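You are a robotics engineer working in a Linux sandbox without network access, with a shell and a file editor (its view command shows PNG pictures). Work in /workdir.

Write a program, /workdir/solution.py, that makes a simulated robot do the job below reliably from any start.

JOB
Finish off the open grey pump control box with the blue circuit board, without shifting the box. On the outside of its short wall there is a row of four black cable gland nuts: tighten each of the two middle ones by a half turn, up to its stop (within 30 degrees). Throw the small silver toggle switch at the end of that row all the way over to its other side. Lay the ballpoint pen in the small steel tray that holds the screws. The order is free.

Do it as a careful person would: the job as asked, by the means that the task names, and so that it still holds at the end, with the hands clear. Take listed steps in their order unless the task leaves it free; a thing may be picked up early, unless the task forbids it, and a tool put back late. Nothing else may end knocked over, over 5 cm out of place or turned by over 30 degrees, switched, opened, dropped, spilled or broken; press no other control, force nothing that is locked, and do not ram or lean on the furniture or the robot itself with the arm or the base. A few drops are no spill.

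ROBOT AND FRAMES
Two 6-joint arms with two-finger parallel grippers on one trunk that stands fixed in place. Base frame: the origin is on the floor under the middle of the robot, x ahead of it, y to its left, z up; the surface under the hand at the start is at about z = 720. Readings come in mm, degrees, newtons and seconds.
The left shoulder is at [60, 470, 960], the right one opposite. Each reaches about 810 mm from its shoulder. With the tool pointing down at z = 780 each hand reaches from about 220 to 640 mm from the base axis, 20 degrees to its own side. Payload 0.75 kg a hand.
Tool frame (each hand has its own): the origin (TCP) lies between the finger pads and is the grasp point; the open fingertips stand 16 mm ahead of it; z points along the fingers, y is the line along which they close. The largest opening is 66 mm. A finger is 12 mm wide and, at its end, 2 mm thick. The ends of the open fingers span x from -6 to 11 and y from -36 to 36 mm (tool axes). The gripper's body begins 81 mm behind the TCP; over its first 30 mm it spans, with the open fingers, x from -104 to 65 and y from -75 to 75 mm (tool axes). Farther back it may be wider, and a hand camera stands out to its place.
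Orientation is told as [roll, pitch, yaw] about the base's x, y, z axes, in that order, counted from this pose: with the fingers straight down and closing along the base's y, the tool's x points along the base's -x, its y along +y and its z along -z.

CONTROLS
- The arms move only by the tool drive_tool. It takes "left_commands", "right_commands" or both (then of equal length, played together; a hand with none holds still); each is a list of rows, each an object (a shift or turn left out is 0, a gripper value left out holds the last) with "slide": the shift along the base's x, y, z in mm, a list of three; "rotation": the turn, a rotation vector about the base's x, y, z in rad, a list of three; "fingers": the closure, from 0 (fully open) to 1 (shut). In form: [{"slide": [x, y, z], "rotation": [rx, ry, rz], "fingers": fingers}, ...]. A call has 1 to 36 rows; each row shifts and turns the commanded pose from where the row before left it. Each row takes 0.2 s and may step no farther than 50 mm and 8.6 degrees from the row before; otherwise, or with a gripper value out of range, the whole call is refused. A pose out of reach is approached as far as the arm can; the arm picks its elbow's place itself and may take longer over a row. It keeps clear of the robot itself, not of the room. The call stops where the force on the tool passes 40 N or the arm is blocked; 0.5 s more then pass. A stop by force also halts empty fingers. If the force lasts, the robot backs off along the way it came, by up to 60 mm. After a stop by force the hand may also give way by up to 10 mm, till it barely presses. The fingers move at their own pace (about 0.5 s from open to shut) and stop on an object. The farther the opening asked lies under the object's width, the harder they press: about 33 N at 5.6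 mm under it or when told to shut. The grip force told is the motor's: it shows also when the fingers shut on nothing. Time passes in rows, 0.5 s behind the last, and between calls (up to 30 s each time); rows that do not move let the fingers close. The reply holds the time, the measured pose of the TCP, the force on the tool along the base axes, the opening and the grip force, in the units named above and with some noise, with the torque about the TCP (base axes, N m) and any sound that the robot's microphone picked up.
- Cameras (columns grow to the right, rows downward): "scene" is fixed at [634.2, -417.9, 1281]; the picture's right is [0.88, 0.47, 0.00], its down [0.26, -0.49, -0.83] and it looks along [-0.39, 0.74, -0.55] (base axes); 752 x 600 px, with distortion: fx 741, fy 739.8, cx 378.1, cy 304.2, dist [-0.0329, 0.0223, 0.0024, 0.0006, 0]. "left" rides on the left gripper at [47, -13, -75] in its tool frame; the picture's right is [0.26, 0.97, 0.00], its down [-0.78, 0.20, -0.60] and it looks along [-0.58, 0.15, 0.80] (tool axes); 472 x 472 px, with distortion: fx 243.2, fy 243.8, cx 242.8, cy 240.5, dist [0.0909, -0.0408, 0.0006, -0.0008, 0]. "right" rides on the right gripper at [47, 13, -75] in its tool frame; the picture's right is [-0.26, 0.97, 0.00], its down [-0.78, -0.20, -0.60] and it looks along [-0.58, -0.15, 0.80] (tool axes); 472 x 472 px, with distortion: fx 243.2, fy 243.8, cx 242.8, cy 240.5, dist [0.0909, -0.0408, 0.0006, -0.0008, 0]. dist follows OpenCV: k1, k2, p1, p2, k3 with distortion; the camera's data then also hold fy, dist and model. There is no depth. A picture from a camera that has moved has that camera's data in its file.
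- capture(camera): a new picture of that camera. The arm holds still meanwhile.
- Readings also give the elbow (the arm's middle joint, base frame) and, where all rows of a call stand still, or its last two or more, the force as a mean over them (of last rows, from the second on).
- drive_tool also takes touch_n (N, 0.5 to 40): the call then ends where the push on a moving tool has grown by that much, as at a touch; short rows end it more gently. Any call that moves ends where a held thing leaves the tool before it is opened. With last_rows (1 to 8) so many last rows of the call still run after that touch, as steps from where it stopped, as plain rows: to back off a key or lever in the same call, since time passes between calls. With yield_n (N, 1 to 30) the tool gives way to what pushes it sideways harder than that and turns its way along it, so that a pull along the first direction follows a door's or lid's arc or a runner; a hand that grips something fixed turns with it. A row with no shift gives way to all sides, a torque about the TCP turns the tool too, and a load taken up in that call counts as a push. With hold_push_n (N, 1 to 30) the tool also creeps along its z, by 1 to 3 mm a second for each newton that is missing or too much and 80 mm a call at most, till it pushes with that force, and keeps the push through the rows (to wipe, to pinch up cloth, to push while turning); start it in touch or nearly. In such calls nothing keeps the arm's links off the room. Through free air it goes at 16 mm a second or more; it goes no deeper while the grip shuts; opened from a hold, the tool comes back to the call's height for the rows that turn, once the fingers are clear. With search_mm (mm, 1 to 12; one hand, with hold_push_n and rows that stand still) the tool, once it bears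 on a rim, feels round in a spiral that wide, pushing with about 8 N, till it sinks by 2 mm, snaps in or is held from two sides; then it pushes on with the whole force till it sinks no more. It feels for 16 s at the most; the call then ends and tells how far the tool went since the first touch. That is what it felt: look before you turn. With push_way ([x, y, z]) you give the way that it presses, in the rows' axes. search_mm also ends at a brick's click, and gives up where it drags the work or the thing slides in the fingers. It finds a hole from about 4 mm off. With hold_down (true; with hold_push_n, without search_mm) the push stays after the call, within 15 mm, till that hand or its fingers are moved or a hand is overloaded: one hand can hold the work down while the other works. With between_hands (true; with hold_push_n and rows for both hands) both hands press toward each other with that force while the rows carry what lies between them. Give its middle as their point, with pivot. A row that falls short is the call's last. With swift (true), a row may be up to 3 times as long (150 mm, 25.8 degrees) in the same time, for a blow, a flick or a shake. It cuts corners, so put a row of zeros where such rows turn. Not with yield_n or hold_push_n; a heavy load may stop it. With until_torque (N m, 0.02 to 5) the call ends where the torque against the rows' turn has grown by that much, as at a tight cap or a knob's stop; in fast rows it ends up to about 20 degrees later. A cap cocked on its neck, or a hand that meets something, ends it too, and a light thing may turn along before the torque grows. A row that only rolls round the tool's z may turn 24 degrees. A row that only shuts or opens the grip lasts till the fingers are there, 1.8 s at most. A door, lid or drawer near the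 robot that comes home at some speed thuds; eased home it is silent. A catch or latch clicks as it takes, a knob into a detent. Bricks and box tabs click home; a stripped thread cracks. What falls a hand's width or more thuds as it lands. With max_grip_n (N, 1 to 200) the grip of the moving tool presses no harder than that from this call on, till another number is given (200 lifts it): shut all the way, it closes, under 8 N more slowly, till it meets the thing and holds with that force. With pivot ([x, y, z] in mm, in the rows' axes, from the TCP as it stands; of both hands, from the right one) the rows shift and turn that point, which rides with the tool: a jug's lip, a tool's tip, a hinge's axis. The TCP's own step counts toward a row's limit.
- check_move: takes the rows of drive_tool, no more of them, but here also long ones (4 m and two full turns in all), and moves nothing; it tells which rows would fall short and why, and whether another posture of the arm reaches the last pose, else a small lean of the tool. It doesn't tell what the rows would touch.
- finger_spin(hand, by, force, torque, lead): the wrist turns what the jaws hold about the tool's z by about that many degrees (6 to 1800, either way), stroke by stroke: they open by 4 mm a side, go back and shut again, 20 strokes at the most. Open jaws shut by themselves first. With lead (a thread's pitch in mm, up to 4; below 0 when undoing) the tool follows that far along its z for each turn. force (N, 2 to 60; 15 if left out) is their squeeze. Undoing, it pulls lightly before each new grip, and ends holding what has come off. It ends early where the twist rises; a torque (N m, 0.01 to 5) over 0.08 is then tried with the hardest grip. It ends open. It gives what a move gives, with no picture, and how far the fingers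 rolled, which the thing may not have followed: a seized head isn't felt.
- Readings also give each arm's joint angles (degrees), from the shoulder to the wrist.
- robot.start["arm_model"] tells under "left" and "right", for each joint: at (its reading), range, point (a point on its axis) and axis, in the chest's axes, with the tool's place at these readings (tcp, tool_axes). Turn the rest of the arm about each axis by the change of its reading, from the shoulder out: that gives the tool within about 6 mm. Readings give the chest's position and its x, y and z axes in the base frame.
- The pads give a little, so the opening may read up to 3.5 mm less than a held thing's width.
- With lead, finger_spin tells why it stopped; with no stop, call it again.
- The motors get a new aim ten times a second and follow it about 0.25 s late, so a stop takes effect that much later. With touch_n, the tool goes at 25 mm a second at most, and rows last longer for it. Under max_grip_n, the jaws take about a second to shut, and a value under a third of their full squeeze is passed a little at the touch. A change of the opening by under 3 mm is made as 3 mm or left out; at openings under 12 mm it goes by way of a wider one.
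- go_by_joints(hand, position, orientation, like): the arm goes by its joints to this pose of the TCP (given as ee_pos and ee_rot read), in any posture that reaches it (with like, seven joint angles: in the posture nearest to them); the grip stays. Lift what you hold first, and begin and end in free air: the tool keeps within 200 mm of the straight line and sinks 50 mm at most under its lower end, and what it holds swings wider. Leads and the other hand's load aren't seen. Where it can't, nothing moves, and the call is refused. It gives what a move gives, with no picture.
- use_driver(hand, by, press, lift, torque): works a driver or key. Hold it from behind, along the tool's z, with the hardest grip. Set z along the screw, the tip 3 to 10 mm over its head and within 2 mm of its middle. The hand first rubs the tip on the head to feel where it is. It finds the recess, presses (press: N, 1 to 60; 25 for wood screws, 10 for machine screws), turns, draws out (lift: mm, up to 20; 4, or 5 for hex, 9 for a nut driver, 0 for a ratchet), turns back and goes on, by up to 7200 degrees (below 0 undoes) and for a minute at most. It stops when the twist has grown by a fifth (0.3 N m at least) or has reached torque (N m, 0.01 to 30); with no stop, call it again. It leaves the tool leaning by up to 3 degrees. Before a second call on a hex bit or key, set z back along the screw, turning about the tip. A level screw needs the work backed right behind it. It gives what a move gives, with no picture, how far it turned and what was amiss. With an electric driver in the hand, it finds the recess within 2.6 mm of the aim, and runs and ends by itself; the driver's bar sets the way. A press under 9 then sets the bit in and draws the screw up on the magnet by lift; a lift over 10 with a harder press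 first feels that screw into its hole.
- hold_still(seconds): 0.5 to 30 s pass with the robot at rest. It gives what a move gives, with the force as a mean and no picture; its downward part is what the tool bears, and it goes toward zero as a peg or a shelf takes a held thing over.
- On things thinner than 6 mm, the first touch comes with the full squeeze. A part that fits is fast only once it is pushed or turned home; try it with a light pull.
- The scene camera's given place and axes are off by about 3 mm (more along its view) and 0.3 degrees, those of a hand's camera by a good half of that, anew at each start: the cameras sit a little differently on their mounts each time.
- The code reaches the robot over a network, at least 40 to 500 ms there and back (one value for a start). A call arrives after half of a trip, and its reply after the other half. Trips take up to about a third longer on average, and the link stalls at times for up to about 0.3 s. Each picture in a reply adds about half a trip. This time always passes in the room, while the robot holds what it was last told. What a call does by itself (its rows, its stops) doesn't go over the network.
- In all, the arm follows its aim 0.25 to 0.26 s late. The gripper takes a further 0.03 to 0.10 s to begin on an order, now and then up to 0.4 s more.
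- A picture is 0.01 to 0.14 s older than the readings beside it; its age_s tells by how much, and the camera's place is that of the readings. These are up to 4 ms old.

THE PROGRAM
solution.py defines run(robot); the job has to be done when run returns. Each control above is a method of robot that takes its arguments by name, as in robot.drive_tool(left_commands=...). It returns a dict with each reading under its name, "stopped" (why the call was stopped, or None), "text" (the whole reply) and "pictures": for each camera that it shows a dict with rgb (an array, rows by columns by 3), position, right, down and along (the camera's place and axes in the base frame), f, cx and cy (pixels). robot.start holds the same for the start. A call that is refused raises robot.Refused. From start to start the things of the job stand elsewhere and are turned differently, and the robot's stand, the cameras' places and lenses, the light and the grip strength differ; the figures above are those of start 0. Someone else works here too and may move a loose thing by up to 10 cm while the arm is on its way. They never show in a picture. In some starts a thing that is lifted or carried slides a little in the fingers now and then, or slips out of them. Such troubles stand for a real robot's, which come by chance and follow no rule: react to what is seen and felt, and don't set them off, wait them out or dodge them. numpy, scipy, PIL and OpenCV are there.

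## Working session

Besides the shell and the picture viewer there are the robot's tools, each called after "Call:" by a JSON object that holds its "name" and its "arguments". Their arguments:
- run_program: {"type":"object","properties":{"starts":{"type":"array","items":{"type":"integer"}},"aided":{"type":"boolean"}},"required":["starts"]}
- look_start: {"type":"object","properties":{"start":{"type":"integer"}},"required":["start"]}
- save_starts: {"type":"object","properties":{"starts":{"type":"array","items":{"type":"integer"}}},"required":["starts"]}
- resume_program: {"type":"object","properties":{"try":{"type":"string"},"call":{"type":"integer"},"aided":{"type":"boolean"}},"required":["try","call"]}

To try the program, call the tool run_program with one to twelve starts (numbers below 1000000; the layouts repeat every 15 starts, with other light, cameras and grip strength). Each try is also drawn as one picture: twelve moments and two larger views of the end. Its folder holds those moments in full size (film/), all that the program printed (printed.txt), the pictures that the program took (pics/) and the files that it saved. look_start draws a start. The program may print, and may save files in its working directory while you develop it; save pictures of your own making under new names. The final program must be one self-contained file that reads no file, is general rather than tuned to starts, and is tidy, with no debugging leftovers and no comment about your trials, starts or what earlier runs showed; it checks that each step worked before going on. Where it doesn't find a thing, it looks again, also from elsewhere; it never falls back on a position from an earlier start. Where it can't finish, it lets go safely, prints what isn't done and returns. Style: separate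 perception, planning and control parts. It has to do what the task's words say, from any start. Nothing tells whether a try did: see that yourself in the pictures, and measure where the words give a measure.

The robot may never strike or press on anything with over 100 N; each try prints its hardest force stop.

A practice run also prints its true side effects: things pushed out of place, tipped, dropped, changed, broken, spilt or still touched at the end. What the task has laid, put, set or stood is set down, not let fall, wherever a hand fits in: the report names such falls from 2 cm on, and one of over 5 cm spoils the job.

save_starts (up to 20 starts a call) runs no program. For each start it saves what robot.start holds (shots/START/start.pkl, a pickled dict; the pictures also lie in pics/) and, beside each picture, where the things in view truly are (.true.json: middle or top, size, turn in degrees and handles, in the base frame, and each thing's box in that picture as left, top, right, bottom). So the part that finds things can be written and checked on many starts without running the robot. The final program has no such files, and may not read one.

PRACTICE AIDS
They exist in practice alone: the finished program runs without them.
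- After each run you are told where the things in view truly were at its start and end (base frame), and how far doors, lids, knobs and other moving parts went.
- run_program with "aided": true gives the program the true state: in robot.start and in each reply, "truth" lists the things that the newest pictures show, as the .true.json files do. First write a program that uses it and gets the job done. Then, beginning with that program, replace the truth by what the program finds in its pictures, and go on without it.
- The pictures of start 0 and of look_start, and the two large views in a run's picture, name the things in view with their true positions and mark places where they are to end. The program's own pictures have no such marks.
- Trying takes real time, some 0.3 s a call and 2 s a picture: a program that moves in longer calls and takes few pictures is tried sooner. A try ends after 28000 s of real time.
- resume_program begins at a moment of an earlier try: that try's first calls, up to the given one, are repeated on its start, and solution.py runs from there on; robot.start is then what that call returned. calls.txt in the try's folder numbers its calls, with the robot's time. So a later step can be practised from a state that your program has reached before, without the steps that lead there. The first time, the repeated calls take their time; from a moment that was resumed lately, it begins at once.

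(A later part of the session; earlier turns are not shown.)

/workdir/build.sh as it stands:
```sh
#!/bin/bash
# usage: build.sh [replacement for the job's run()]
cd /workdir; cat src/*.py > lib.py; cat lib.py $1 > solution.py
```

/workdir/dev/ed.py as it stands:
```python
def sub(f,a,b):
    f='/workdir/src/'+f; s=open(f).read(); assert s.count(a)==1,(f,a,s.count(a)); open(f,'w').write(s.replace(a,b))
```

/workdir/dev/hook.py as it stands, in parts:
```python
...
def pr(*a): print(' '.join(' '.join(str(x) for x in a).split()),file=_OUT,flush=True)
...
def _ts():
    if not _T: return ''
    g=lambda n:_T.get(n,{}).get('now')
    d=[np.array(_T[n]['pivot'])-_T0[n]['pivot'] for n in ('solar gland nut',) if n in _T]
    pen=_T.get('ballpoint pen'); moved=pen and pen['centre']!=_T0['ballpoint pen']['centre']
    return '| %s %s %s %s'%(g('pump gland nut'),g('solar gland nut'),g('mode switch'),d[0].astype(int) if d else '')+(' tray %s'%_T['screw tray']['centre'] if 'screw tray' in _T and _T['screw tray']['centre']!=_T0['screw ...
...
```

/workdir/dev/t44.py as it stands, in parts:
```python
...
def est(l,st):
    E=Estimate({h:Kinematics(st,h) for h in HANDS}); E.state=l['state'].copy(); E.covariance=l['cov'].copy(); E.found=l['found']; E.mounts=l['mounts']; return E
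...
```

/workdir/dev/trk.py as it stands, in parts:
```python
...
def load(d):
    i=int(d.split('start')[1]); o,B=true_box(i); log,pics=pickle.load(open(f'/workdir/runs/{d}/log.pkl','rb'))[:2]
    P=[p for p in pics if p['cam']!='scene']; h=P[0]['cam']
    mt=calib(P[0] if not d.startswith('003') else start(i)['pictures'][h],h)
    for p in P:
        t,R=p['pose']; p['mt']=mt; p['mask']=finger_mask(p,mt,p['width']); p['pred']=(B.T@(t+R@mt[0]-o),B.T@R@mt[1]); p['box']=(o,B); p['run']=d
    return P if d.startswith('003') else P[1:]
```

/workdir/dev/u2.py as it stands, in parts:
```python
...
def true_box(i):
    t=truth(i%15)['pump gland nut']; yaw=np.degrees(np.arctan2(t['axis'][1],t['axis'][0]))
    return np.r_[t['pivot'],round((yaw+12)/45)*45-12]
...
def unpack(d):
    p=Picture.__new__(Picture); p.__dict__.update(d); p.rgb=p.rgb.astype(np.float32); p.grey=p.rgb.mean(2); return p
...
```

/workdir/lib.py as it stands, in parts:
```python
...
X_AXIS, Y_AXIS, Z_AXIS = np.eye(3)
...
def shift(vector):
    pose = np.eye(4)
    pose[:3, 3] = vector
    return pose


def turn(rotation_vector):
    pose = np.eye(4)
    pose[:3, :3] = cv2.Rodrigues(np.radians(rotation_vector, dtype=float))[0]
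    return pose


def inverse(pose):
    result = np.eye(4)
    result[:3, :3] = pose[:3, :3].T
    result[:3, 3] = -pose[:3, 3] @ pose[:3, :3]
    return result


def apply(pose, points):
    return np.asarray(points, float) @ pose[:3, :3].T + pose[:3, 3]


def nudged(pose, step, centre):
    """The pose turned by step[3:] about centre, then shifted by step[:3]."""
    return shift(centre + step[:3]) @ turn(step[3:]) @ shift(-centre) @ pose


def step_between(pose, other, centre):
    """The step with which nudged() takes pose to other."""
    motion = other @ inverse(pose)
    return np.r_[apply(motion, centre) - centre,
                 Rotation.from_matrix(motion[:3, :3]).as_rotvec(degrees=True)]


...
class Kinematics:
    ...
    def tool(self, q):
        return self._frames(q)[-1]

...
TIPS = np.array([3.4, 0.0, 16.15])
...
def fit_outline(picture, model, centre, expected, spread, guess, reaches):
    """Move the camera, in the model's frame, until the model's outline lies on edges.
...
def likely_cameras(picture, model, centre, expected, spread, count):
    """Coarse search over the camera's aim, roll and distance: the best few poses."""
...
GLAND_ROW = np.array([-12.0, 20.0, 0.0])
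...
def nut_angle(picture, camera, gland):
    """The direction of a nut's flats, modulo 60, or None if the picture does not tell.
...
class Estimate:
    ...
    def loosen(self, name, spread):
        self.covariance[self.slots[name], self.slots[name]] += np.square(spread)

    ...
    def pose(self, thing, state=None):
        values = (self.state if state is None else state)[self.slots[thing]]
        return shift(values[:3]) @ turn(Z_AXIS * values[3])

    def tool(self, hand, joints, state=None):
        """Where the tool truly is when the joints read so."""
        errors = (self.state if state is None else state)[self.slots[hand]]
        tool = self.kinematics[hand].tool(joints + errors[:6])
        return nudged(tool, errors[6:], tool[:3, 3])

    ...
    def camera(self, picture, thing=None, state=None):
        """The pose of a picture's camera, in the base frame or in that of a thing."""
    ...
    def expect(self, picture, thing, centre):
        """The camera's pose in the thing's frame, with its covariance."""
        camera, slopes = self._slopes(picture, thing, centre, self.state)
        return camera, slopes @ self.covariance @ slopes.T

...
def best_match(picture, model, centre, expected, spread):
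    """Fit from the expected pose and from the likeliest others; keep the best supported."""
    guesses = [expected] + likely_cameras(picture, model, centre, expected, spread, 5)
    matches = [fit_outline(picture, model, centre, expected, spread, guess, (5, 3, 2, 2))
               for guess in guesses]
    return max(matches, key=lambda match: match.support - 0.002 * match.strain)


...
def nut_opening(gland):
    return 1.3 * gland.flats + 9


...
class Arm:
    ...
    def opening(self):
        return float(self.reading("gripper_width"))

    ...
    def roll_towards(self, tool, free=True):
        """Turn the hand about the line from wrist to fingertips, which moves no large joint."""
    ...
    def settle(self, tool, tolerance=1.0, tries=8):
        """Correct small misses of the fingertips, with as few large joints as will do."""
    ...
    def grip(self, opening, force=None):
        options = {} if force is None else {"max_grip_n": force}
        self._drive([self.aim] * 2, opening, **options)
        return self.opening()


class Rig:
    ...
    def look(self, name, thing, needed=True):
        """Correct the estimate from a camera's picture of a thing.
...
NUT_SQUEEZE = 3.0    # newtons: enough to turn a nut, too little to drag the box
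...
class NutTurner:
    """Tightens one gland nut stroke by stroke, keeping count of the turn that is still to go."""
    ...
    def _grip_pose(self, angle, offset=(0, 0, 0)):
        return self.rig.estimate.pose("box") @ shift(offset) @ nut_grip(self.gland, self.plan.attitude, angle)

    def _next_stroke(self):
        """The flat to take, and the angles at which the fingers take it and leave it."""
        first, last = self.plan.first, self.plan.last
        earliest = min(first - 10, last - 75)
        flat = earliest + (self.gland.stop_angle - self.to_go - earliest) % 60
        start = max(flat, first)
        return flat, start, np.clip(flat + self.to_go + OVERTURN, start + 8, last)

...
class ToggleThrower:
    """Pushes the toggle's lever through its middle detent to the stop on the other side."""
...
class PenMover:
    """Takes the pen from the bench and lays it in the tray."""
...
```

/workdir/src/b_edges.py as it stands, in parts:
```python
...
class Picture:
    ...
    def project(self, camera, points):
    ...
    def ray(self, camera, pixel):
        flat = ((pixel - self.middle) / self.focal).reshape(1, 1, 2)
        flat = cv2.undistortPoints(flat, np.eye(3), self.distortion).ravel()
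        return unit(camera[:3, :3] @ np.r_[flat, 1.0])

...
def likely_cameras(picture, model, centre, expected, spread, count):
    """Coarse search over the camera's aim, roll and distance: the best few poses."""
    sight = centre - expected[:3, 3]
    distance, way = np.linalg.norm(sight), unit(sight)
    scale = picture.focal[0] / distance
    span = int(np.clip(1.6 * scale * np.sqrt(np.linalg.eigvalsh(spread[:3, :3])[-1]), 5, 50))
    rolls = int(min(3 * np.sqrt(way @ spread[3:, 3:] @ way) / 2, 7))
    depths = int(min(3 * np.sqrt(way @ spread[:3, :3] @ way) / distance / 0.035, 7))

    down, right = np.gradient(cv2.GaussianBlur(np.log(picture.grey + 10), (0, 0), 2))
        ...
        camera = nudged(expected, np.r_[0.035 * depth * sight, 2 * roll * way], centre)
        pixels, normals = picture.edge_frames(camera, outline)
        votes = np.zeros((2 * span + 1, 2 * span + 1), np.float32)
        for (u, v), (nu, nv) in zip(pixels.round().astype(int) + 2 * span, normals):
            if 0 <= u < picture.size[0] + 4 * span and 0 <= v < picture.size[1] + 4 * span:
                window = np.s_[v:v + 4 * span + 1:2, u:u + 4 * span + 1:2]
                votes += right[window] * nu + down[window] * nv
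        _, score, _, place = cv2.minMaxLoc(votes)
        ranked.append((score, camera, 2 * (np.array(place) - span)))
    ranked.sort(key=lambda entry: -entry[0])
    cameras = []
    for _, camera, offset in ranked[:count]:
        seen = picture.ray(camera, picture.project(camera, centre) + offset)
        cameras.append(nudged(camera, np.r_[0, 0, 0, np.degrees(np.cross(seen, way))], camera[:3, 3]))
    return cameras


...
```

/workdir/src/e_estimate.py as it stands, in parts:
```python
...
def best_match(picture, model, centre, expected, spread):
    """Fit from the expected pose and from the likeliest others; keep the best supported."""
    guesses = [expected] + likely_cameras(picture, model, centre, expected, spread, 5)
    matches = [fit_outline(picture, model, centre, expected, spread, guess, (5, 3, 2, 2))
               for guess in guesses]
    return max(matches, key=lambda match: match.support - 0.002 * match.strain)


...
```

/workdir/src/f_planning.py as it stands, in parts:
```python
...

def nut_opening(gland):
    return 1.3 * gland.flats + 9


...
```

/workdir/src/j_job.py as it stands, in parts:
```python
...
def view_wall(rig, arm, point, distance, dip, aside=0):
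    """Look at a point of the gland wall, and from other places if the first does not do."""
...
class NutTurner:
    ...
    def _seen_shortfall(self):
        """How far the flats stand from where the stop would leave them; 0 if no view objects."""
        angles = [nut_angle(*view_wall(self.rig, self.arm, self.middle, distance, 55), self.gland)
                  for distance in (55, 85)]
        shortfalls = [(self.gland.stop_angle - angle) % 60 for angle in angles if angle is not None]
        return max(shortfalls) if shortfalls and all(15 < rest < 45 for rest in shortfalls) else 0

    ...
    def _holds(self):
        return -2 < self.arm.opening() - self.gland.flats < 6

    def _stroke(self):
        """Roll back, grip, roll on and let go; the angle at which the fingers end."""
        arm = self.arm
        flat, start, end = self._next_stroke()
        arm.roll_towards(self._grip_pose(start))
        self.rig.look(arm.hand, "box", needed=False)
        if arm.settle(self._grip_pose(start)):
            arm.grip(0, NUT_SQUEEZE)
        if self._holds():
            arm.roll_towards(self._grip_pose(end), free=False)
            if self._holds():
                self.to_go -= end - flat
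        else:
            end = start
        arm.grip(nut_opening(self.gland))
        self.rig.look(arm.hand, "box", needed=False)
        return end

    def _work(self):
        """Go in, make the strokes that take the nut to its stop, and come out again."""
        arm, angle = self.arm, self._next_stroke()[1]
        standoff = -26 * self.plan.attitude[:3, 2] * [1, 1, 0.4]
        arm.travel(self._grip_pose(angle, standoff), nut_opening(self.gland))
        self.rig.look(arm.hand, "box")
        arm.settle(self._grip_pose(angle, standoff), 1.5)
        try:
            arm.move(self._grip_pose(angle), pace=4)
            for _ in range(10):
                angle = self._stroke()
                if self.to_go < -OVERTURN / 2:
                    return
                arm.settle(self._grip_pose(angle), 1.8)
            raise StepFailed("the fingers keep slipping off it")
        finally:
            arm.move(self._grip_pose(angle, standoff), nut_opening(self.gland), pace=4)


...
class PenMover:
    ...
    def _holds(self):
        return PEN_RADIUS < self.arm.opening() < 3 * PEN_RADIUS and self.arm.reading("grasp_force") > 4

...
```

```bash
cd /workdir/dev && cat > t58.py <<'E'
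from t44 import *
np.set_printoptions(precision=1)
L,st=pickle.load(open('/workdir/runs/020_start63/log.pkl','rb'))
for i in (3,4,5,6,12,13,17): print(i,L[i]['state'][:12],L[i]['state'][30:34],np.sqrt(np.diag(L[i]['cov']))[[0,1,2,3,4,5,30,31,32,33]])
l=L[5]; p=unpack(l['p']); E=est(l,st); e,sp=E.expect(p,'box',GLAND_ROW)
B=shift(true_box(63)[:3])@turn(Z_AXIS*-12); print(true_box(63))
g=inverse(B)@E.kinematics['left'].tool(p.joints+[-.4,1.5,-3,1,3,-3])@E.mounts['left']
m=fit_outline(p,box_outline,GLAND_ROW,e,sp,g,(5,3,2,2)); print(step_between(e,g,GLAND_ROW),step_between(e,m.camera,GLAND_ROW),round(m.support,2),round(m.strain,1))
print(e[:3,3],m.camera[:3,3])
for k,g in enumerate(likely_cameras(p,box_outline,GLAND_ROW,e,sp,80)):
    m=fit_outline(p,box_outline,GLAND_ROW,e,sp,g,(5,3,2,2)); print(k,step_between(e,g,GLAND_ROW),step_between(e,m.camera,GLAND_ROW),round(m.support,2),round(m.strain,1))
E
python t58.py
```

```text
3 [0. 0. 0. 0. 0. 0. 0. 0. 0. 0. 0. 0.] [561.1  56.5 767.  -12.1] [1.  1.5 2.  3.1 3.1 3.1 5.6 6.4 0.5 1.1]
4 [-0.1  0.3  0.5 -3.9  1.8  1.4 -0.2  0.1 -0.2  0.  -0.2  0.1] [562.7  55.7 767.  -12.5] [0.6 0.7 1.3 1.1 1.1 1.5 4.4 4.9 0.5 0.9]
5 [-0.5  0.1  0.5 -3.2  1.5  0.4  0.7 -0.2 -0.8  0.1 -0.3  0.1] [562.2  56.4 767.1 -13. ] [0.5 0.7 1.2 1.3 1.2 1.4 4.2 4.7 0.5 0.8]
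6 [-0.5 -0.1  0.4 -2.3  3.1  0.4 -1.3  1.   1.7  0.  -0.3  0.1] [562.5  56.4 767.1 -13. ] [0.5 0.6 1.  0.8 0.5 0.9 4.1 4.7 0.5 0.7]
12 [-0.7 -0.3  1.1 -3.6  2.1  0.6  2.6  3.2  0.1 -0.2 -0.2 -0.3] [561.4  57.3 767.  -13.1] [0.5 0.6 1.  1.2 0.8 1.2 4.1 4.6 0.5 0.6]
13 [-0.3 -0.1  0.7 -1.5  2.7 -1.1  2.1  2.5 -0.2 -0.3 -0.2 -0.6] [561.1  56.7 767.1 -12.7] [0.5 0.6 0.9 0.7 0.4 0.8 4.  4.5 0.5 0.6]
17 [-0.3 -0.   0.3 -1.3  3.  -1.1  3.4  3.1  0.9 -0.3 -0.1 -0.6] [561.3  56.2 767.1 -12.6] [0.5 0.5 0.7 0.6 0.3 0.7 3.9 4.4 0.5 0.6]
[562.  53. 767. -12.]
[ 8.6  4.9  4.4 -0.1 -0.6  1.4] [ 7.5  5.3  5.2  0.  -1.3  1.2] 0.49 8.1
[-136.8   29.4   14.8] [-129.8   32.1   17.2]
0 [-7.7  6.2 11.3  1.9 -4.8  2.4] [ 0.4  6.3 10.   1.6 -1.8  1.2] 0.25 14.7
1 [-7.7  7.  10.3  0.  -4.2  2.9] [-1.8  6.6  8.6 -0.  -1.1  1.7] 0.32 17.6
2 [-3.3  7.   9.6 -1.9 -4.   3.2] [ 0.6  6.2  8.3 -0.7 -1.3  1.9] 0.29 11.0
3 [-3.2  6.1 12.1  1.9 -5.4  2.5] [ 2.1  5.8 10.8  2.3 -2.2  0.7] 0.23 14.1
4 [-7.7  7.4 10.1 -1.9 -4.   3.2] [-0.6  6.4  8.4 -0.3 -1.1  1.8] 0.33 13.8
5 [ 1.   5.9  8.5 -2.  -3.8  2.9] [ 3.8  5.7  6.9 -0.9 -1.5  1.7] 0.36 5.2
6 [-3.4  5.9  9.2  0.  -4.   2.6] [ 0.4  6.1  7.8 -0.  -1.2  1.6] 0.32 9.5
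7 [ 1.1  4.5 11.6  1.8 -5.4  1.9] [ 3.4  5.7 10.5  1.8 -2.3  0.8] 0.22 10.0
8 [ 1.   5.6  8.7  0.  -4.   2.6] [ 4.2  5.8  6.5 -0.4 -1.4  1.5] 0.4 4.3
9 [ 9.6  3.9  5.8  0.  -3.1  2.1] [ 8.4  4.7  5.  -0.4 -1.4  0.7] 0.44 10.3
10 [ 5.3  5.9  5.6  2.1 -2.9  2.6] [ 7.   5.4  5.4  0.1 -1.2  1.2] 0.48 7.3
11 [ 5.3  5.5  6.1  0.1 -3.   2.7] [ 7.1  5.3  5.4  0.  -1.2  1.1] 0.49 7.4
12 [ 5.3 10.5  5.8 -1.6 -2.8  5.1] [ 4.6  9.2  5.8 -1.8 -1.7  2.4] 0.28 10.1
13 [ 9.5  5.3  3.7  2.1 -2.3  2.5] [ 7.7  5.4  5.2  0.2 -1.3  1.2] 0.49 8.5
14 [ 9.1 -3.6  5.6 -2.4 -2.8 -1.1] [ 6.2 -4.3  5.5 -0.8 -1.6 -0.9] 0.24 5.1
```

```bash
cd /workdir && grep cpu runs/020_*/out.txt; cd dev && python - <<'E'
from ed import sub
sub('b_edges.py','''    """Coarse search over the camera's aim, roll and distance: the best few poses."""''','''    """Coarse search over the camera's aim, roll and distance: the best few poses, and each distance's best."""''')
sub('b_edges.py','''        ranked.append((score, camera, 2 * (np.array(place) - span)))
    ranked.sort(key=lambda entry: -entry[0])
    cameras = []
    for _, camera, offset in ranked[:count]:
        seen = picture.ray(camera, picture.project(camera, centre) + offset)
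        cameras.append(nudged(camera, np.r_[0, 0, 0, np.degrees(np.cross(seen, way))], camera[:3, 3]))
    return cameras
''','''        ranked.append((score, depth, camera, 2 * (np.array(place) - span)))
    cameras, taken = [], set()
    for _, depth, camera, offset in sorted(ranked, key=lambda entry: -entry[0]):
        if len(cameras) < count or depth not in taken:
            seen = picture.ray(camera, picture.project(camera, centre) + offset)
            cameras.append(nudged(camera, np.r_[0, 0, 0, np.degrees(np.cross(seen, way))], camera[:3, 3]))
            taken.add(depth)
    return cameras
''')
sub('e_estimate.py','''    """Fit from the expected pose and from the likeliest others; keep the best supported."""
    guesses = [expected] + likely_cameras(picture, model, centre, expected, spread, 5)
    matches = [fit_outline(picture, model, centre, expected, spread, guess, (5, 3, 2, 2))
               for guess in guesses]
    return max(matches, key=lambda match: match.support - 0.002 * match.strain)
''','''    """Fit from the expected pose and from the likeliest others; refine the best supported."""
    def fit(guess):
        return fit_outline(picture, model, centre, expected, spread, guess, (5, 3, 2, 2))

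    def merit(match):
        return match.support - 0.002 * match.strain

    guesses = [expected] + likely_cameras(picture, model, centre, expected, spread, 5)
    leaders = sorted(map(fit, guesses), key=merit)[-2:]
    return max(leaders + [fit(match.camera) for match in leaders], key=merit)
''')
E
cat > x8.py <<'E'

ToggleThrower.attempt=PenMover.attempt=lambda self:None
def _stroke(self):
    arm = self.arm
    flat, start, end = self._next_stroke(); end=self.plan.last
    arm.roll_towards(self._grip_pose(start))
    self.rig.look(arm.hand, "box", needed=False)
    arm.settle(self._grip_pose(start)); arm.grip(0, NUT_SQUEEZE)
    n='pump gland nut' if self.gland.y==0 else 'solar gland nut'
    def s(a): return '%d:%d:%.1f'%(180-self.to_go+a-flat,_T[n]['now'],arm.opening()-self.gland.flats)
    o=[s(start)]
    for a in np.linspace(start,end,9)[1:]:
        ok=arm.roll_towards(self._grip_pose(a), free=False); o.append(s(a)+('' if ok else '!'))
    self.to_go -= end - flat if self.to_go>0 else 100
    if -50<self.to_go<0: self.to_go=0
    arm.grip(nut_opening(self.gland)); pr('CURVE',*o,_ts())
    self.rig.look(arm.hand, "box", needed=False)
    return end
NutTurner._stroke=_stroke
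E
cd .. && ./build.sh "dev/x8.py dev/hook.py"
```

```text
runs/020_start60/out.txt:cpu 30
runs/020_start61/out.txt:cpu 30
runs/020_start62/out.txt:cpu 31
runs/020_start63/out.txt:cpu 24
```

Call:
{"name": "run_program", "arguments": {"starts": [63,64,65,67], "aided": true}}

```text
start 63: the program ran to its end; ended at 305 s after 170 calls; force stops 0; side effects: none; picture: runs/021_start63/film.png
truly, at the start (base frame, mm): ballpoint pen middle [269.0, -158.0, 724.0], turned -24.0 degrees; screw tray middle [264.0, 174.0, 728.0], turned -150.0 degrees; pump gland nut middle [542.0, 57.0, 767.0], turned to 0.0 degrees (shut 0.0, open 180.0); solar gland nut middle [552.0, 92.0, 767.0], turned to 0.0 degrees (shut 0.0, open 180.0); mode switch middle [556.0, 135.0, 784.0], turned to -25.0 degrees (shut -25.0, open 25.0); black array lead middle [467.0, 332.0, 723.0]; W fork lug middle [498.0, 405.0, 724.0], turned -33.0 degrees; V fork lug middle [530.0, 405.0, 724.0], turned -27.0 degrees; U fork lug middle [562.0, 405.0, 724.0], turned -22.0 degrees; minus array plug middle [501.0, -30.0, 729.0], turned 171.0 degrees; sensor gland nut middle [539.0, 26.0, 767.0], turned to 0.0 degrees (shut 0.0, open 180.0); battery gland nut middle [559.0, 116.0, 767.0], turned to 0.0 degrees (shut 0.0, open 180.0); knurled cover screw middle [277.0, 143.0, 728.0], turned -102.0 degrees; TANK terminal screw middle [608.0, 9.0, 766.0], turned to 0.0 degrees (shut 0.0, open 360.0); knurled cover screw middle [266.0, 163.0, 728.0], turned -102.0 degrees; COM2 terminal screw middle [610.0, 18.0, 766.0], turned to 0.0 degrees (shut 0.0, open 360.0)
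truly, at the end (base frame, mm): ballpoint pen middle [269.0, -158.0, 724.0], turned -24.0 degrees; screw tray middle [264.0, 174.0, 728.0], turned -150.0 degrees; pump gland nut middle [543.0, 59.0, 767.0], turned to 180.0 degrees (shut 0.0, open 180.0); solar gland nut middle [553.0, 94.0, 767.0], turned to 180.0 degrees (shut 0.0, open 180.0); mode switch middle [557.0, 136.0, 784.0], turned to -25.0 degrees (shut -25.0, open 25.0); black array lead middle [467.0, 332.0, 723.0]; W fork lug middle [498.0, 405.0, 724.0], turned -33.0 degrees; V fork lug middle [530.0, 405.0, 724.0], turned -27.0 degrees; knurled cover screw middle [243.0, 203.0, 728.0], turned -102.0 degrees; plus array plug middle [468.0, -271.0, 729.0], turned 0.0 degrees; red array lead middle [490.0, -543.0, 723.0]; P+ fork lug middle [525.0, -405.0, 724.0], turned 114.0 degrees; knurled cover screw middle [255.0, 183.0, 728.0], turned -102.0 degrees; U fork lug middle [562.0, 405.0, 724.0], turned -22.0 degrees; knurled cover screw middle [266.0, 163.0, 728.0], turned -102.0 degrees; knurled cover screw middle [277.0, 143.0, 728.0], turned -102.0 degrees
truly, parts that move: pump gland nut turns from 0 (shut) to 180 (open) degrees: 0 at the start, 0 to 180 on the way, 180 at the end; solar gland nut turns from 0 (shut) to 180 (open) degrees: 0 at the start, 0 to 180 on the way, 180 at the end; mode switch turns from -25 (shut) to 25 (open) degrees: -25 at the start, -25 to -25 on the way, -25 at the end; sensor gland nut turns from 0 (shut) to 180 (open) degrees: 0 at the start, 0 to 0 on the way, 0 at the end; battery gland nut turns from 0 (shut) to 180 (open) degrees: 0 at the start, 0 to 0 on the way, 0 at the end; TANK terminal screw turns from 0 (shut) to 360 (open) degrees: 0 at the start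, 0 to 0 on the way, 0 at the end; COM2 terminal screw turns from 0 (shut) to 360 (open) degrees: 0 at the start, 0 to 0 on the way, 0 at the end; B- terminal screw turns from 0 (shut) to 360 (open) degrees: 0 at the start, 0 to 0 on the way, 0 at the end

start 64: the program ran to its end; ended at 299 s after 172 calls; force stops 0; side effects: none; picture: runs/021_start64/film.png
truly, at the start (base frame, mm): ballpoint pen middle [564.0, -188.0, 724.0], turned 41.0 degrees; screw tray middle [319.0, 46.0, 728.0], turned -167.0 degrees; pump gland nut middle [590.0, 176.0, 767.0], turned to 0.0 degrees (shut 0.0, open 180.0); solar gland nut middle [572.0, 208.0, 767.0], turned to 0.0 degrees (shut 0.0, open 180.0); mode switch middle [545.0, 241.0, 784.0], turned to -25.0 degrees (shut -25.0, open 25.0); black array lead middle [342.0, 318.0, 723.0]; battery gland nut middle [561.0, 230.0, 767.0], turned to 0.0 degrees (shut 0.0, open 180.0); W fork lug middle [313.0, 391.0, 724.0], turned 12.0 degrees; V fork lug middle [336.0, 414.0, 724.0], turned 18.0 degrees; U fork lug middle [359.0, 436.0, 724.0], turned 23.0 degrees; knurled cover screw middle [323.0, 13.0, 728.0], turned -119.0 degrees; knurled cover screw middle [308.0, 80.0, 728.0], turned -119.0 degrees; knurled cover screw middle [318.0, 35.0, 728.0], turned -119.0 degrees; sensor gland nut middle [610.0, 152.0, 767.0], turned to 0.0 degrees (shut 0.0, open 180.0); knurled cover screw middle [313.0, 58.0, 728.0], turned -119.0 degrees; brown pump wire middle [341.0, 571.0, 723.0]
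truly, at the end (base frame, mm): ballpoint pen middle [564.0, -188.0, 724.0], turned 41.0 degrees; screw tray middle [319.0, 46.0, 728.0], turned -167.0 degrees; pump gland nut middle [591.0, 176.0, 767.0], turned to 179.1 degrees (shut 0.0, open 180.0); solar gland nut middle [573.0, 207.0, 767.0], turned to 180.0 degrees (shut 0.0, open 180.0); mode switch middle [546.0, 241.0, 784.0], turned to -25.0 degrees (shut -25.0, open 25.0); V fork lug middle [336.0, 414.0, 724.0], turned 18.0 degrees; W fork lug middle [313.0, 391.0, 724.0], turned 12.0 degrees; U fork lug middle [359.0, 436.0, 724.0], turned 23.0 degrees; black array lead middle [342.0, 318.0, 723.0]; brown pump wire middle [341.0, 571.0, 723.0]; blue pump wire middle [324.0, 574.0, 723.0]; yellow pump wire middle [306.0, 576.0, 723.0]; battery gland nut middle [562.0, 229.0, 767.0], turned to 0.0 degrees (shut 0.0, open 180.0); B+ terminal screw middle [614.0, 279.0, 766.0], turned to 0.0 degrees (shut 0.0, open 360.0); B- terminal screw middle [619.0, 271.0, 766.0], turned to 0.0 degrees (shut 0.0, open 360.0)
truly, parts that move: pump gland nut turns from 0 (shut) to 180 (open) degrees: 0 at the start, 0 to 180 on the way, 179.1 at the end; solar gland nut turns from 0 (shut) to 180 (open) degrees: 0 at the start, 0 to 180 on the way, 180 at the end; mode switch turns from -25 (shut) to 25 (open) degrees: -25 at the start, -25 to -25 on the way, -25 at the end; battery gland nut turns from 0 (shut) to 180 (open) degrees: 0 at the start, 0 to 0 on the way, 0 at the end; sensor gland nut turns from 0 (shut) to 180 (open) degrees: 0 at the start, 0 to 0 on the way, 0 at the end; speed knob turns from 0 (shut) to 270 (open) degrees: 0 at the start, 0 to 0 on the way, 0 at the end; timer knob turns from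 0 (shut) to 270 (open) degrees: 0 at the start, 0 to 0 on the way, 0 at the end; COM1 terminal screw turns from 0 (shut) to 360 (open) degrees: 0 at the start, 0 to 0 on the way, 0 at the end

start 65: the program ran to its end; ended at 370 s after 176 calls; force stops 0; side effects: none; picture: runs/021_start65/film.png
truly, at the start (base frame, mm): ballpoint pen middle [378.0, -176.0, 724.0], turned 139.0 degrees; screw tray middle [382.0, -39.0, 728.0], turned -20.0 degrees; pump gland nut middle [592.0, 7.0, 767.0], turned to 0.0 degrees (shut 0.0, open 180.0); solar gland nut middle [602.0, 42.0, 767.0], turned to 0.0 degrees (shut 0.0, open 180.0); mode switch middle [606.0, 85.0, 784.0], turned to -25.0 degrees (shut -25.0, open 25.0); knurled cover screw middle [373.0, -74.0, 728.0], turned 28.0 degrees; knurled cover screw middle [381.0, -52.0, 728.0], turned 28.0 degrees; knurled cover screw middle [389.0, -31.0, 728.0], turned 28.0 degrees; knurled cover screw middle [397.0, -9.0, 728.0], turned 28.0 degrees; minus array plug middle [551.0, -80.0, 729.0], turned 171.0 degrees; sensor gland nut middle [589.0, -24.0, 767.0], turned to 0.0 degrees (shut 0.0, open 180.0); plus array plug middle [518.0, -321.0, 729.0], turned 0.0 degrees; black array lead middle [517.0, 282.0, 723.0]; battery gland nut middle [609.0, 66.0, 767.0], turned to 0.0 degrees (shut 0.0, open 180.0); W fork lug middle [548.0, 355.0, 724.0], turned -33.0 degrees
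truly, at the end (base frame, mm): ballpoint pen middle [378.0, -176.0, 724.0], turned 139.0 degrees; screw tray middle [382.0, -39.0, 728.0], turned -20.0 degrees; pump gland nut middle [592.0, 8.0, 767.0], turned to 180.0 degrees (shut 0.0, open 180.0); solar gland nut middle [602.0, 43.0, 767.0], turned to 180.0 degrees (shut 0.0, open 180.0); mode switch middle [606.0, 86.0, 784.0], turned to -25.0 degrees (shut -25.0, open 25.0); plus array plug middle [518.0, -321.0, 729.0], turned 0.0 degrees; W fork lug middle [548.0, 355.0, 724.0], turned -33.0 degrees; black array lead middle [517.0, 282.0, 723.0]; P+ fork lug middle [575.0, -455.0, 724.0], turned 114.0 degrees; V fork lug middle [580.0, 355.0, 724.0], turned -27.0 degrees; P- fork lug middle [513.0, 625.0, 724.0], turned -5.0 degrees; red array lead middle [540.0, -593.0, 723.0]
truly, parts that move: pump gland nut turns from 0 (shut) to 180 (open) degrees: 0 at the start, 0 to 180 on the way, 180 at the end; solar gland nut turns from 0 (shut) to 180 (open) degrees: 0 at the start, 0 to 180 on the way, 180 at the end; mode switch turns from -25 (shut) to 25 (open) degrees: -25 at the start, -25 to -25 on the way, -25 at the end; sensor gland nut turns from 0 (shut) to 180 (open) degrees: 0 at the start, 0 to 0 on the way, 0 at the end; battery gland nut turns from 0 (shut) to 180 (open) degrees: 0 at the start, 0 to 0 on the way, 0 at the end; speed knob turns from 0 (shut) to 270 (open) degrees: 0 at the start, 0 to 0 on the way, 0 at the end; timer knob turns from 0 (shut) to 270 (open) degrees: 0 at the start, 0 to 0 on the way, 0 at the end; W terminal screw turns from 0 (shut) to 360 (open) degrees: 0 at the start, 0 to 0 on the way, 0 at the end

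start 67: the program ran to its end; ended at 348 s after 186 calls; force stops 0; side effects: none; picture: runs/021_start67/film.png
truly, at the start (base frame, mm): ballpoint pen middle [250.0, -7.0, 724.0], turned -112.0 degrees; screw tray middle [281.0, 183.0, 728.0], turned 31.0 degrees; pump gland nut middle [542.0, 7.0, 767.0], turned to 0.0 degrees (shut 0.0, open 180.0); solar gland nut middle [552.0, 42.0, 767.0], turned to 0.0 degrees (shut 0.0, open 180.0); mode switch middle [556.0, 85.0, 784.0], turned to -25.0 degrees (shut -25.0, open 25.0); knurled cover screw middle [303.0, 154.0, 728.0], turned 80.0 degrees; knurled cover screw middle [291.0, 174.0, 728.0], turned 80.0 degrees; knurled cover screw middle [279.0, 194.0, 728.0], turned 80.0 degrees; knurled cover screw middle [267.0, 213.0, 728.0], turned 80.0 degrees; black array lead middle [467.0, 282.0, 723.0]; battery gland nut middle [559.0, 66.0, 767.0], turned to 0.0 degrees (shut 0.0, open 180.0); sensor gland nut middle [539.0, -24.0, 767.0], turned to 0.0 degrees (shut 0.0, open 180.0); minus array plug middle [501.0, -80.0, 729.0], turned 171.0 degrees; W fork lug middle [498.0, 355.0, 724.0], turned -33.0 degrees; V fork lug middle [530.0, 355.0, 724.0], turned -27.0 degrees; B+ terminal screw middle [631.0, 64.0, 766.0], turned to 0.0 degrees (shut 0.0, open 360.0)
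truly, at the end (base frame, mm): ballpoint pen middle [250.0, -7.0, 724.0], turned -112.0 degrees; screw tray middle [281.0, 183.0, 728.0], turned 31.0 degrees; pump gland nut middle [545.0, 0.0, 767.0], turned to 177.3 degrees (shut 0.0, open 180.0); solar gland nut middle [554.0, 34.0, 767.0], turned to 180.0 degrees (shut 0.0, open 180.0); mode switch middle [556.0, 78.0, 784.0], turned to -25.0 degrees (shut -25.0, open 25.0); plus array plug middle [468.0, -321.0, 729.0], turned 0.0 degrees; knurled cover screw middle [267.0, 213.0, 728.0], turned 80.0 degrees; knurled cover screw middle [279.0, 194.0, 728.0], turned 80.0 degrees; black array lead middle [467.0, 282.0, 723.0]; knurled cover screw middle [291.0, 174.0, 728.0], turned 80.0 degrees; P+ fork lug middle [525.0, -455.0, 724.0], turned 114.0 degrees; knurled cover screw middle [303.0, 154.0, 728.0], turned 80.0 degrees; red array lead middle [490.0, -593.0, 723.0]
truly, parts that move: pump gland nut turns from 0 (shut) to 180 (open) degrees: 0 at the start, 0 to 180 on the way, 177.3 at the end; solar gland nut turns from 0 (shut) to 180 (open) degrees: 0 at the start, 0 to 180 on the way, 180 at the end; mode switch turns from -25 (shut) to 25 (open) degrees: -25 at the start, -25 to -25 on the way, -25 at the end; battery gland nut turns from 0 (shut) to 180 (open) degrees: 0 at the start, 0 to 0 on the way, 0 at the end; sensor gland nut turns from 0 (shut) to 180 (open) degrees: 0 at the start, 0 to 0 on the way, 0 at the end; B+ terminal screw turns from 0 (shut) to 360 (open) degrees: 0 at the start, 0 to 0 on the way, 0 at the end; W terminal screw turns from 0 (shut) to 360 (open) degrees: 0 at the start, 0 to 0 on the way, 0 at the end; WELL terminal screw turns from 0 (shut) to 360 (open) degrees: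 0 at the start, 0 to 0 on the way, 0 at the end
```

```bash
cd /workdir && grep -h -E "CURVE|cpu|FAIL|^angle" runs/021_*/out.txt | cut -c1-220; grep -v "^match" runs/021_start67/out.txt | awk '{k=$(NF-2)" "$(NF-1); if ($0 ~ /\| /) { if (k!=p) {print q; print r; print $0}; p=k}; q=r; r=$0}' | cut -c1-150 | head -24
```

```text
CURVE 6:0:2.6 14:8:2.9 22:18:2.9 30:29:2.9 39:40:3.3 47:50:3.3 55:60:2.9 63:68:2.6 72:74:2.2 | 74.3 0.0 -25.0 [0 0 0]
CURVE 72:72:2.6 79:77:2.6 87:87:2.9 94:95:2.9 102:104:2.9 109:112:2.9 117:119:2.6 124:126:2.2 132:130:2.2! | 130.6 0.0 -25.0 [0 0 0]
CURVE 132:130:2.6 139:138:2.9 147:148:2.9 154:155:3.3 162:162:3.3 169:169:2.9 177:175:2.9 184:180:2.6 192:180:2.9 | 180.0 0.0 -25.0 [ 1 -1 0]
CURVE 186:180:2.6 194:180:3.6 202:180:4.3 210:180:5.0 219:180:5.0 227:179:3.6! 235:180:2.9 243:180:3.3 252:180:3.6 | 180.0 0.0 -25.0 [1 1 0]
angle 0.0 24
angle 0.0 21
CURVE 0:0:2.6 3:2:2.6 6:6:2.2 9:9:2.2 13:11:2.2 16:13:2.2 19:15:1.9 22:18:1.9 26:20:1.9! | 180.0 20.5 -25.0 [1 1 0]
CURVE 26:20:2.2 33:29:2.2 41:40:2.2 48:48:2.2 56:55:2.2 63:63:2.2 71:70:1.9 78:78:1.5 86:82:1.5 | 180.0 82.2 -25.0 [1 1 0]
CURVE 86:82:2.2 93:88:2.6 101:97:2.9 108:106:2.9 116:115:2.9 123:125:2.9 131:134:2.9 138:142:2.6 146:146:2.6 | 180.0 146.8 -25.0 [1 1 0]
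CURVE 146:143:2.6 153:148:2.6 161:156:2.6 168:166:2.9 176:176:2.9 183:180:3.3 191:180:3.6 198:180:4.0 206:180:3.6 | 180.0 180.0 -25.0 [1 2 0]
CURVE 180:179:2.2 183:180:2.2 186:180:2.2 189:180:2.6 193:180:2.6 196:180:2.9 199:180:2.9 202:180:2.9 206:180:2.6 | 180.0 180.0 -25.0 [1 2 0]
angle 35.8 None
angle 35.8 6
cpu 18
CURVE 6:0:1.6 14:10:1.6 22:19:1.6 30:31:1.6 39:41:1.6 47:49:1.5 55:58:1.2 63:63:0.7 72:72:0.3 | 72.2 0.0 -25.0 [0 0 0]
CURVE 72:71:2.1 79:79:2.1 87:87:2.3 94:95:2.4 102:103:2.4 109:112:2.3 117:120:1.8 124:123:1.2 132:130:1.1 | 130.8 0.0 -25.0 [0 0 0]
CURVE 132:130:1.5 139:140:1.5 147:148:1.8 154:155:1.8 162:164:1.8 169:174:1.8 177:180:1.2 184:180:1.2 192:180:1.8 | 180.0 0.0 -25.0 [0 0 0]
CURVE 186:180:2.4 194:180:3.2 202:180:4.1 210:180:5.1 219:180:4.8 227:180:4.4 235:180:2.7! 243:180:3.2 252:180:2.8 | 179.1 0.0 -25.0 [ 3 -3 0]
angle 0.0 25
angle 0.0 23
CURVE 0:0:2.3 3:2:2.0 6:5:1.9 9:9:1.7 13:12:1.5 16:15:1.4 19:17:1.4 22:19:1.4 26:21:1.1 | 179.1 21.7 -25.0 [ 3 -3 0]
CURVE 26:21:1.7 33:30:1.7 41:40:1.7 48:48:1.7 56:56:1.6 63:62:1.4 71:70:1.1 78:76:1.0 86:81:1.0 | 179.1 81.7 -25.0 [ 2 -2 0]
CURVE 86:82:1.4 93:92:1.5 101:100:1.7 108:107:1.7 116:115:1.6 123:122:1.4 131:128:1.4 138:135:1.1 146:138:1.1 | 179.1 138.5 -25.0 [ 2 -1 0]
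CURVE 146:139:2.3 153:148:2.5 161:158:2.7 168:168:2.5 176:175:2.4 183:180:2.5 191:180:2.5 198:180:2.7 206:180:2.7 | 179.1 180.0 -25.0 [ 2 -1 0]
CURVE 180:180:2.3 183:180:2.4 186:180:2.5 189:180:2.7 193:180:2.7 196:180:2.8 199:180:2.8 202:180:2.8 206:180:2.5 | 179.1 180.0 -25.0 [ 2 -1 0]
angle 35.8 13
angle 35.8 10
cpu 17
CURVE 6:0:2.4 14:8:2.8 22:19:3.0 30:30:3.1 39:39:3.0 47:49:2.8 55:58:2.4 63:61:1.9 72:66:1.8 | 66.9 0.0 -25.0 [0 0 0]
CURVE 72:66:2.7 79:74:3.1 87:84:3.2 94:94:3.1 102:102:2.8 109:109:2.6 117:115:2.4 124:119:2.4! 132:124:2.0 | 123.9 0.0 -25.0 [0 0 0]
CURVE 132:124:3.0 139:133:3.3 147:141:3.6 154:152:3.3 162:162:3.1 169:169:2.8 177:176:2.2 184:180:2.1 192:180:2.6 | 180.0 0.0 -25.0 [0 0 0]
CURVE 186:178:2.4 194:180:3.0 202:180:4.4 210:180:4.8 219:180:4.5 227:180:3.6! 235:179:2.0! 243:180:1.5! 252:180:2.1 | 180.0 0.0 -25.0 [1 0 0]
angle 0.0 21
angle 0.0 28
CURVE 0:0:2.4 3:2:2.3 6:5:2.2 9:7:2.2 13:9:2.0 16:10:2.0 19:12:1.9 22:13:1.9 26:15:2.0 | 180.0 15.8 -25.0 [1 0 0]
CURVE 26:15:2.6 33:24:2.8 41:35:2.9 48:45:3.0 56:53:3.2 63:60:3.2 71:69:3.1 78:76:2.9 86:83:2.6 | 180.0 83.7 -25.0 [1 0 0]
CURVE 86:83:2.4 93:88:2.5 101:96:2.6 108:105:2.9 116:114:3.0 123:123:2.9 131:132:2.6 138:137:2.2 146:142:2.0 | 180.0 142.0 -25.0 [1 1 0]
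CURVE 146:141:2.4 153:147:2.6 161:156:2.9 168:164:3.0 176:174:3.0 183:180:3.4 191:180:3.7 198:180:4.0 206:180:3.8 | 180.0 180.0 -25.0 [1 1 0]
CURVE 180:180:2.3 183:180:2.5 186:180:2.5 189:180:2.6 193:180:2.6 196:180:2.8 199:180:2.9 202:180:3.0 206:180:2.9 | 180.0 180.0 -25.0 [1 1 0]
angle 35.8 10
angle 35.8 9
cpu 19
CURVE 6:0:2.7 14:7:2.9 22:17:3.1 30:27:3.1 39:39:3.1 47:50:3.1 55:61:3.1 63:70:2.9 72:78:2.9 | 78.6 0.0 -25.0 [ 0 -1 0]
CURVE 72:75:1.3 79:80:1.6 87:88:1.8 94:96:2.0 102:103:2.0 109:112:1.8 117:121:1.6 124:128:1.1 132:131:0.9! | 131.1 0.0 -25.0 [1 0 0]
CURVE 132:131:1.6 139:140:1.8 147:148:2.0 154:156:2.0 162:164:2.0 169:171:2.0 177:179:1.8 184:180:1.8 192:180:2.0 | 180.0 0.0 -25.0 [1 0 0]
CURVE 186:180:2.2 194:180:3.1 202:180:4.0 210:180:5.1 219:180:4.6 227:179:3.3! 235:180:2.2! 243:179:1.8 252:180:2.0! | 179.9 0.0 -25.0 [ 2 -5 0]
angle 0.0 25
angle 0.0 25
CURVE 0:0:2.4 3:2:2.2 6:5:2.0 9:7:1.7 13:11:1.5 16:14:1.5 19:16:1.5 22:19:1.5 26:20:1.5 | 179.9 20.2 -25.0 [ 2 -5 0]
CURVE 26:20:2.4 33:29:2.4 41:39:2.6 48:48:2.6 56:55:2.4 63:62:2.4 71:70:2.0 78:74:1.7 86:79:1.7 | 179.9 79.5 -25.0 [ 2 -5 0]
CURVE 86:79:2.4 93:87:2.6 101:97:2.8 108:106:2.8 116:115:3.1 123:122:3.1 131:131:3.1 138:136:2.6 146:140:2.8 | 180.0 141.0 -25.0 [ 2 -6 0]
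CURVE 146:141:2.4 153:147:2.6 161:157:2.6 168:166:2.8 176:176:2.8 183:180:3.1 191:180:3.3 198:180:3.5 206:180:3.1 | 177.3 180.0 -25.0 [ 2 -7 0]
CURVE 180:180:2.6 183:180:2.6 186:180:2.8 189:180:2.8 193:180:3.1 196:180:3.1 199:180:3.1 202:180:3.1 206:180:2.8 | 177.3 180.0 -25.0 [ 2 -7 0]
angle 35.8 12
angle 35.8 11
cpu 19
SUPPOSE pen scene 1.64 [250.7 -9.3 246. ]
look 2 scene pen [ 1.4 -1.8 0.1 -0. -0. -1.2] sup 0.71 strain 0.0
r travel<park [-170.4 -473.1 269.8] miss [-0.8 -0.4 2.9] w 66.0 F 2 | 0.0 0.0 -25.0 [0 0 0]
l roll_towards<_stroke [-16.5 -1.5 -0.9] miss [-0.1 -0.2 -0.1] w 33.9 F 2 | 70.3 0.0 -25.0 [0 0 0]
l roll_towards<_stroke [-16.5 -1.5 -1.2] miss [ 0. -0.1 -0.3] w 33.9 F 2 | 78.6 0.0 -25.0 [0 0 0]
l grip<_stroke [-16.4 -1.7 -1. ] miss [ 0.1 -0.2 -0.2] w 49.5 F 4 | 78.6 0.0 -25.0 [ 0 -1 0]
l settle<_work [-17.1 1.6 0.2] miss [0.5 1.6 0.2] w 49.7 F 9 | 78.6 0.0 -25.0 [ 0 -1 0]
l settle<_work [-16.8 0.2 0.1] miss [0.4 0.2 0.2] w 49.7 F 3 | 78.6 0.0 -25.0 [ 0 -1 0]
l roll_towards<_stroke [-16.1 -0.1 1.7] miss [ 0.7 -0.1 1.7] w 49.7 F 6 | 78.6 0.0 -25.0 [1 0 0]
l roll_towards<_stroke [-19.9 -2.8 -0.1] miss [-0.6 -0.6 -0.4] w 32.6 F 6 | 121.3 0.0 -25.0 [1 0 0]
l roll_towards<_stroke [-20.5 -3.1 -0.5] miss [-0.5 -0.3 -0.3] w 32.1 F 9 | 128.2 0.0 -25.0 [1 0 0]
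l roll_towards<_stroke [-20.9 -3.2 -0.9] miss [-0.4 -0.1 -0.5] w 31.9 F 2 | 131.1 0.0 -25.0 [1 0 0] stopped stopped in row 6 (left hand): the held thi
l roll_towards<_stroke [-20.5 -3.1 -0.5] miss [-0.5 -0.3 -0.3] w 32.1 F 9 | 128.2 0.0 -25.0 [1 0 0]
l roll_towards<_stroke [-20.9 -3.2 -0.9] miss [-0.4 -0.1 -0.5] w 31.9 F 2 | 131.1 0.0 -25.0 [1 0 0] stopped stopped in row 6 (left hand): the held thi
l grip<_stroke [-20.7 -3.4 -0.6] miss [-0.2 -0.3 -0.2] w 48.8 F 7 | 131.1 0.0 -25.0 [1 0 0]
l grip<_stroke [-18. 0.5 0.2] miss [-0.3 0.6 0. ] w 33.2 F 0 | 180.0 0.0 -25.0 [1 0 0]
l roll_towards<_stroke [-17.9 1.9 0.3] miss [0.1 1.4 0.2] w 34.1 F 1 | 180.0 0.0 -25.0 [1 0 0]
l roll_towards<_stroke [-18. 3.7 0.1] miss [-0.1 1.8 -0.2] w 35.0 F 3 | 180.0 0.0 -25.0 [ 1 -1 0]
l roll_towards<_stroke [-17.4 5.8 0.3] miss [0.6 2.1 0.2] w 36.1 F 7 | 180.0 0.0 -25.0 [ 1 -1 0]
l roll_towards<_stroke [-16. 8.3 0.9] miss [1.4 2.4 0.6] w 35.6 F 4 | 180.0 0.0 -25.0 [ 1 -1 0]
l roll_towards<_stroke [-15. 9. 2.3] miss [1.1 0.7 1.4] w 34.3 F 4 | 179.9 0.0 -25.0 [ 1 -1 0] stopped stopped in row 5 (left hand): the held thing le
l roll_towards<_stroke [-15. 9. 2.3] miss [1.1 0.7 1.4] w 34.3 F 4 | 179.9 0.0 -25.0 [ 1 -1 0] stopped stopped in row 5 (left hand): the held thing le
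l roll_towards<_stroke [-13.9 10.4 3.3] miss [1.1 1.3 1. ] w 33.2 F 2 | 180.0 0.0 -25.0 [ 1 -1 0] stopped stopped in row 4 (left hand): the held thing
l roll_towards<_stroke [-13. 11. 4.9] miss [0.9 0.6 1.6] w 32.8 F 2 | 179.9 -0.0 -25.0 [ 1 -1 0]
```

```bash
cd /workdir/dev && python - <<'E'
from ed import sub
sub('j_job.py','''        if self._holds():
            arm.roll_towards(self._grip_pose(end), free=False)
            if self._holds():
                self.to_go -= end - flat
        else:
            end = start
        arm.grip(nut_opening(self.gland))
        self.rig.look(arm.hand, "box", needed=False)
        return end
''','''        if self._holds():
            arm.roll_towards(self._grip_pose(end), free=False)
        reached = grip_angle(inverse(self.rig.estimate.pose("box")) @ arm.tool())
        if self._holds():
            self.to_go -= reached - flat
        arm.grip(nut_opening(self.gland))
        self.rig.estimate.loosen("box", [0.7, 0.7, 0, 0.2])
        self.rig.look(arm.hand, "box", needed=False)
        return reached
''')
sub('j_job.py','for _ in range(10):','for _ in range(12):')
sub('j_job.py','''        angles = [nut_angle(*view_wall(self.rig, self.arm, self.middle, distance, 55), self.gland)
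                  for distance in (55, 85)]
        shortfalls = [(self.gland.stop_angle - angle) % 60 for angle in angles if angle is not None]
''','''        angles = (nut_angle(*view_wall(self.rig, self.arm, self.middle, *view), self.gland)
                  for view in ((55, 55, 0), (85, 55, 0), (55, 62, -25), (55, 62, 25)))
        clear = itertools.islice((angle for angle in angles if angle is not None), 2)
        shortfalls = [(self.gland.stop_angle - angle) % 60 for angle in clear]
''')
sub('f_planning.py','''def nut_opening(gland):''','''def grip_angle(tool):
    """The angle of the flat that a tool, given in the box's frame, would lie on."""
    return np.degrees(np.arctan(tool[2, 0] / tool[1, 0]))


def nut_opening(gland):''')
E
cd .. && ./build.sh "" && cd dev && cat > t59.py <<'E'
from t44 import *
from multiprocessing import Pool
import time
def job(f):
    L,st=pickle.load(open(f,'rb')); out=[]; rng=np.random.default_rng(1)
    first=next(l for l in L if '_work' in l['tag']); sp=est(first,st).expect(unpack(first['p']),'box',GLAND_ROW)[1]
    for i,l in enumerate(L):
        if 'box' in l['fits'] and ('_work' in l['tag'] or '_push' in l['tag']):
            p=unpack(l['p']); ref=best_match(p,box_outline,GLAND_ROW,l['fits']['box'],sp); Mi=inverse(l['mounts'][p.name])
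            for k in range(6):
                e=nudged(ref.camera,1.5*rng.multivariate_normal(np.zeros(6),sp),GLAND_ROW); t=time.time()
                m=best_match(p,box_outline,GLAND_ROW,e,sp)
                out.append((round(float(np.linalg.norm(apply(m.camera@Mi,TIPS)-apply(ref.camera@Mi,TIPS))),1),f.split('/')[-2],i,round(float(m.support),2),round(float(ref.support),2),step_between(e,ref.camera,GLAND_ROW).round(),round(time.time()-t,1)))
    return out
if __name__=='__main__':
    R=sum(Pool(2).map(job,sorted(glob.glob('/workdir/runs/02[01]*/log.pkl'))),[]); R.sort(key=lambda r:-r[0])
    print(len(R),np.percentile([r[0] for r in R],[50,90,97]))
    for r in R[:10]: print(*r)
E
OMP_NUM_THREADS=1 python t59.py
```

```text
144 [0.9 4.9 9.9]
38.1 021_start63 5 0.22 0.54 [-16.  -8. -20.  -1.   6.  -2.] 0.2
30.0 020_start63 5 0.17 0.49 [-15. -13. -18.  -1.   5.  -3.] 0.3
11.5 020_start60 5 0.22 0.52 [-16. -12. -19.  -1.   5.  -2.] 0.2
11.1 021_start65 5 0.21 0.5 [-14. -13. -16.  -2.   4.  -3.] 0.2
10.1 020_start62 32 0.37 0.5 [  9. -14.   6.  -1.  -1.  -5.] 0.2
9.4 021_start64 5 0.21 0.58 [ -8.   2. -15.   1.   3.   0.] 0.2
9.2 020_start63 32 0.31 0.46 [ 12. -11.   9.  -1.  -1.  -4.] 0.2
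8.7 020_start60 32 0.57 0.56 [ 11. -11.   9.   1.  -4.  -1.] 0.2
8.2 020_start63 32 0.32 0.46 [-2.  2. -3. -1.  1.  1.] 0.2
7.3 021_start65 5 0.26 0.5 [ 9. -8. 15.  2. -4. -3.] 0.2
```

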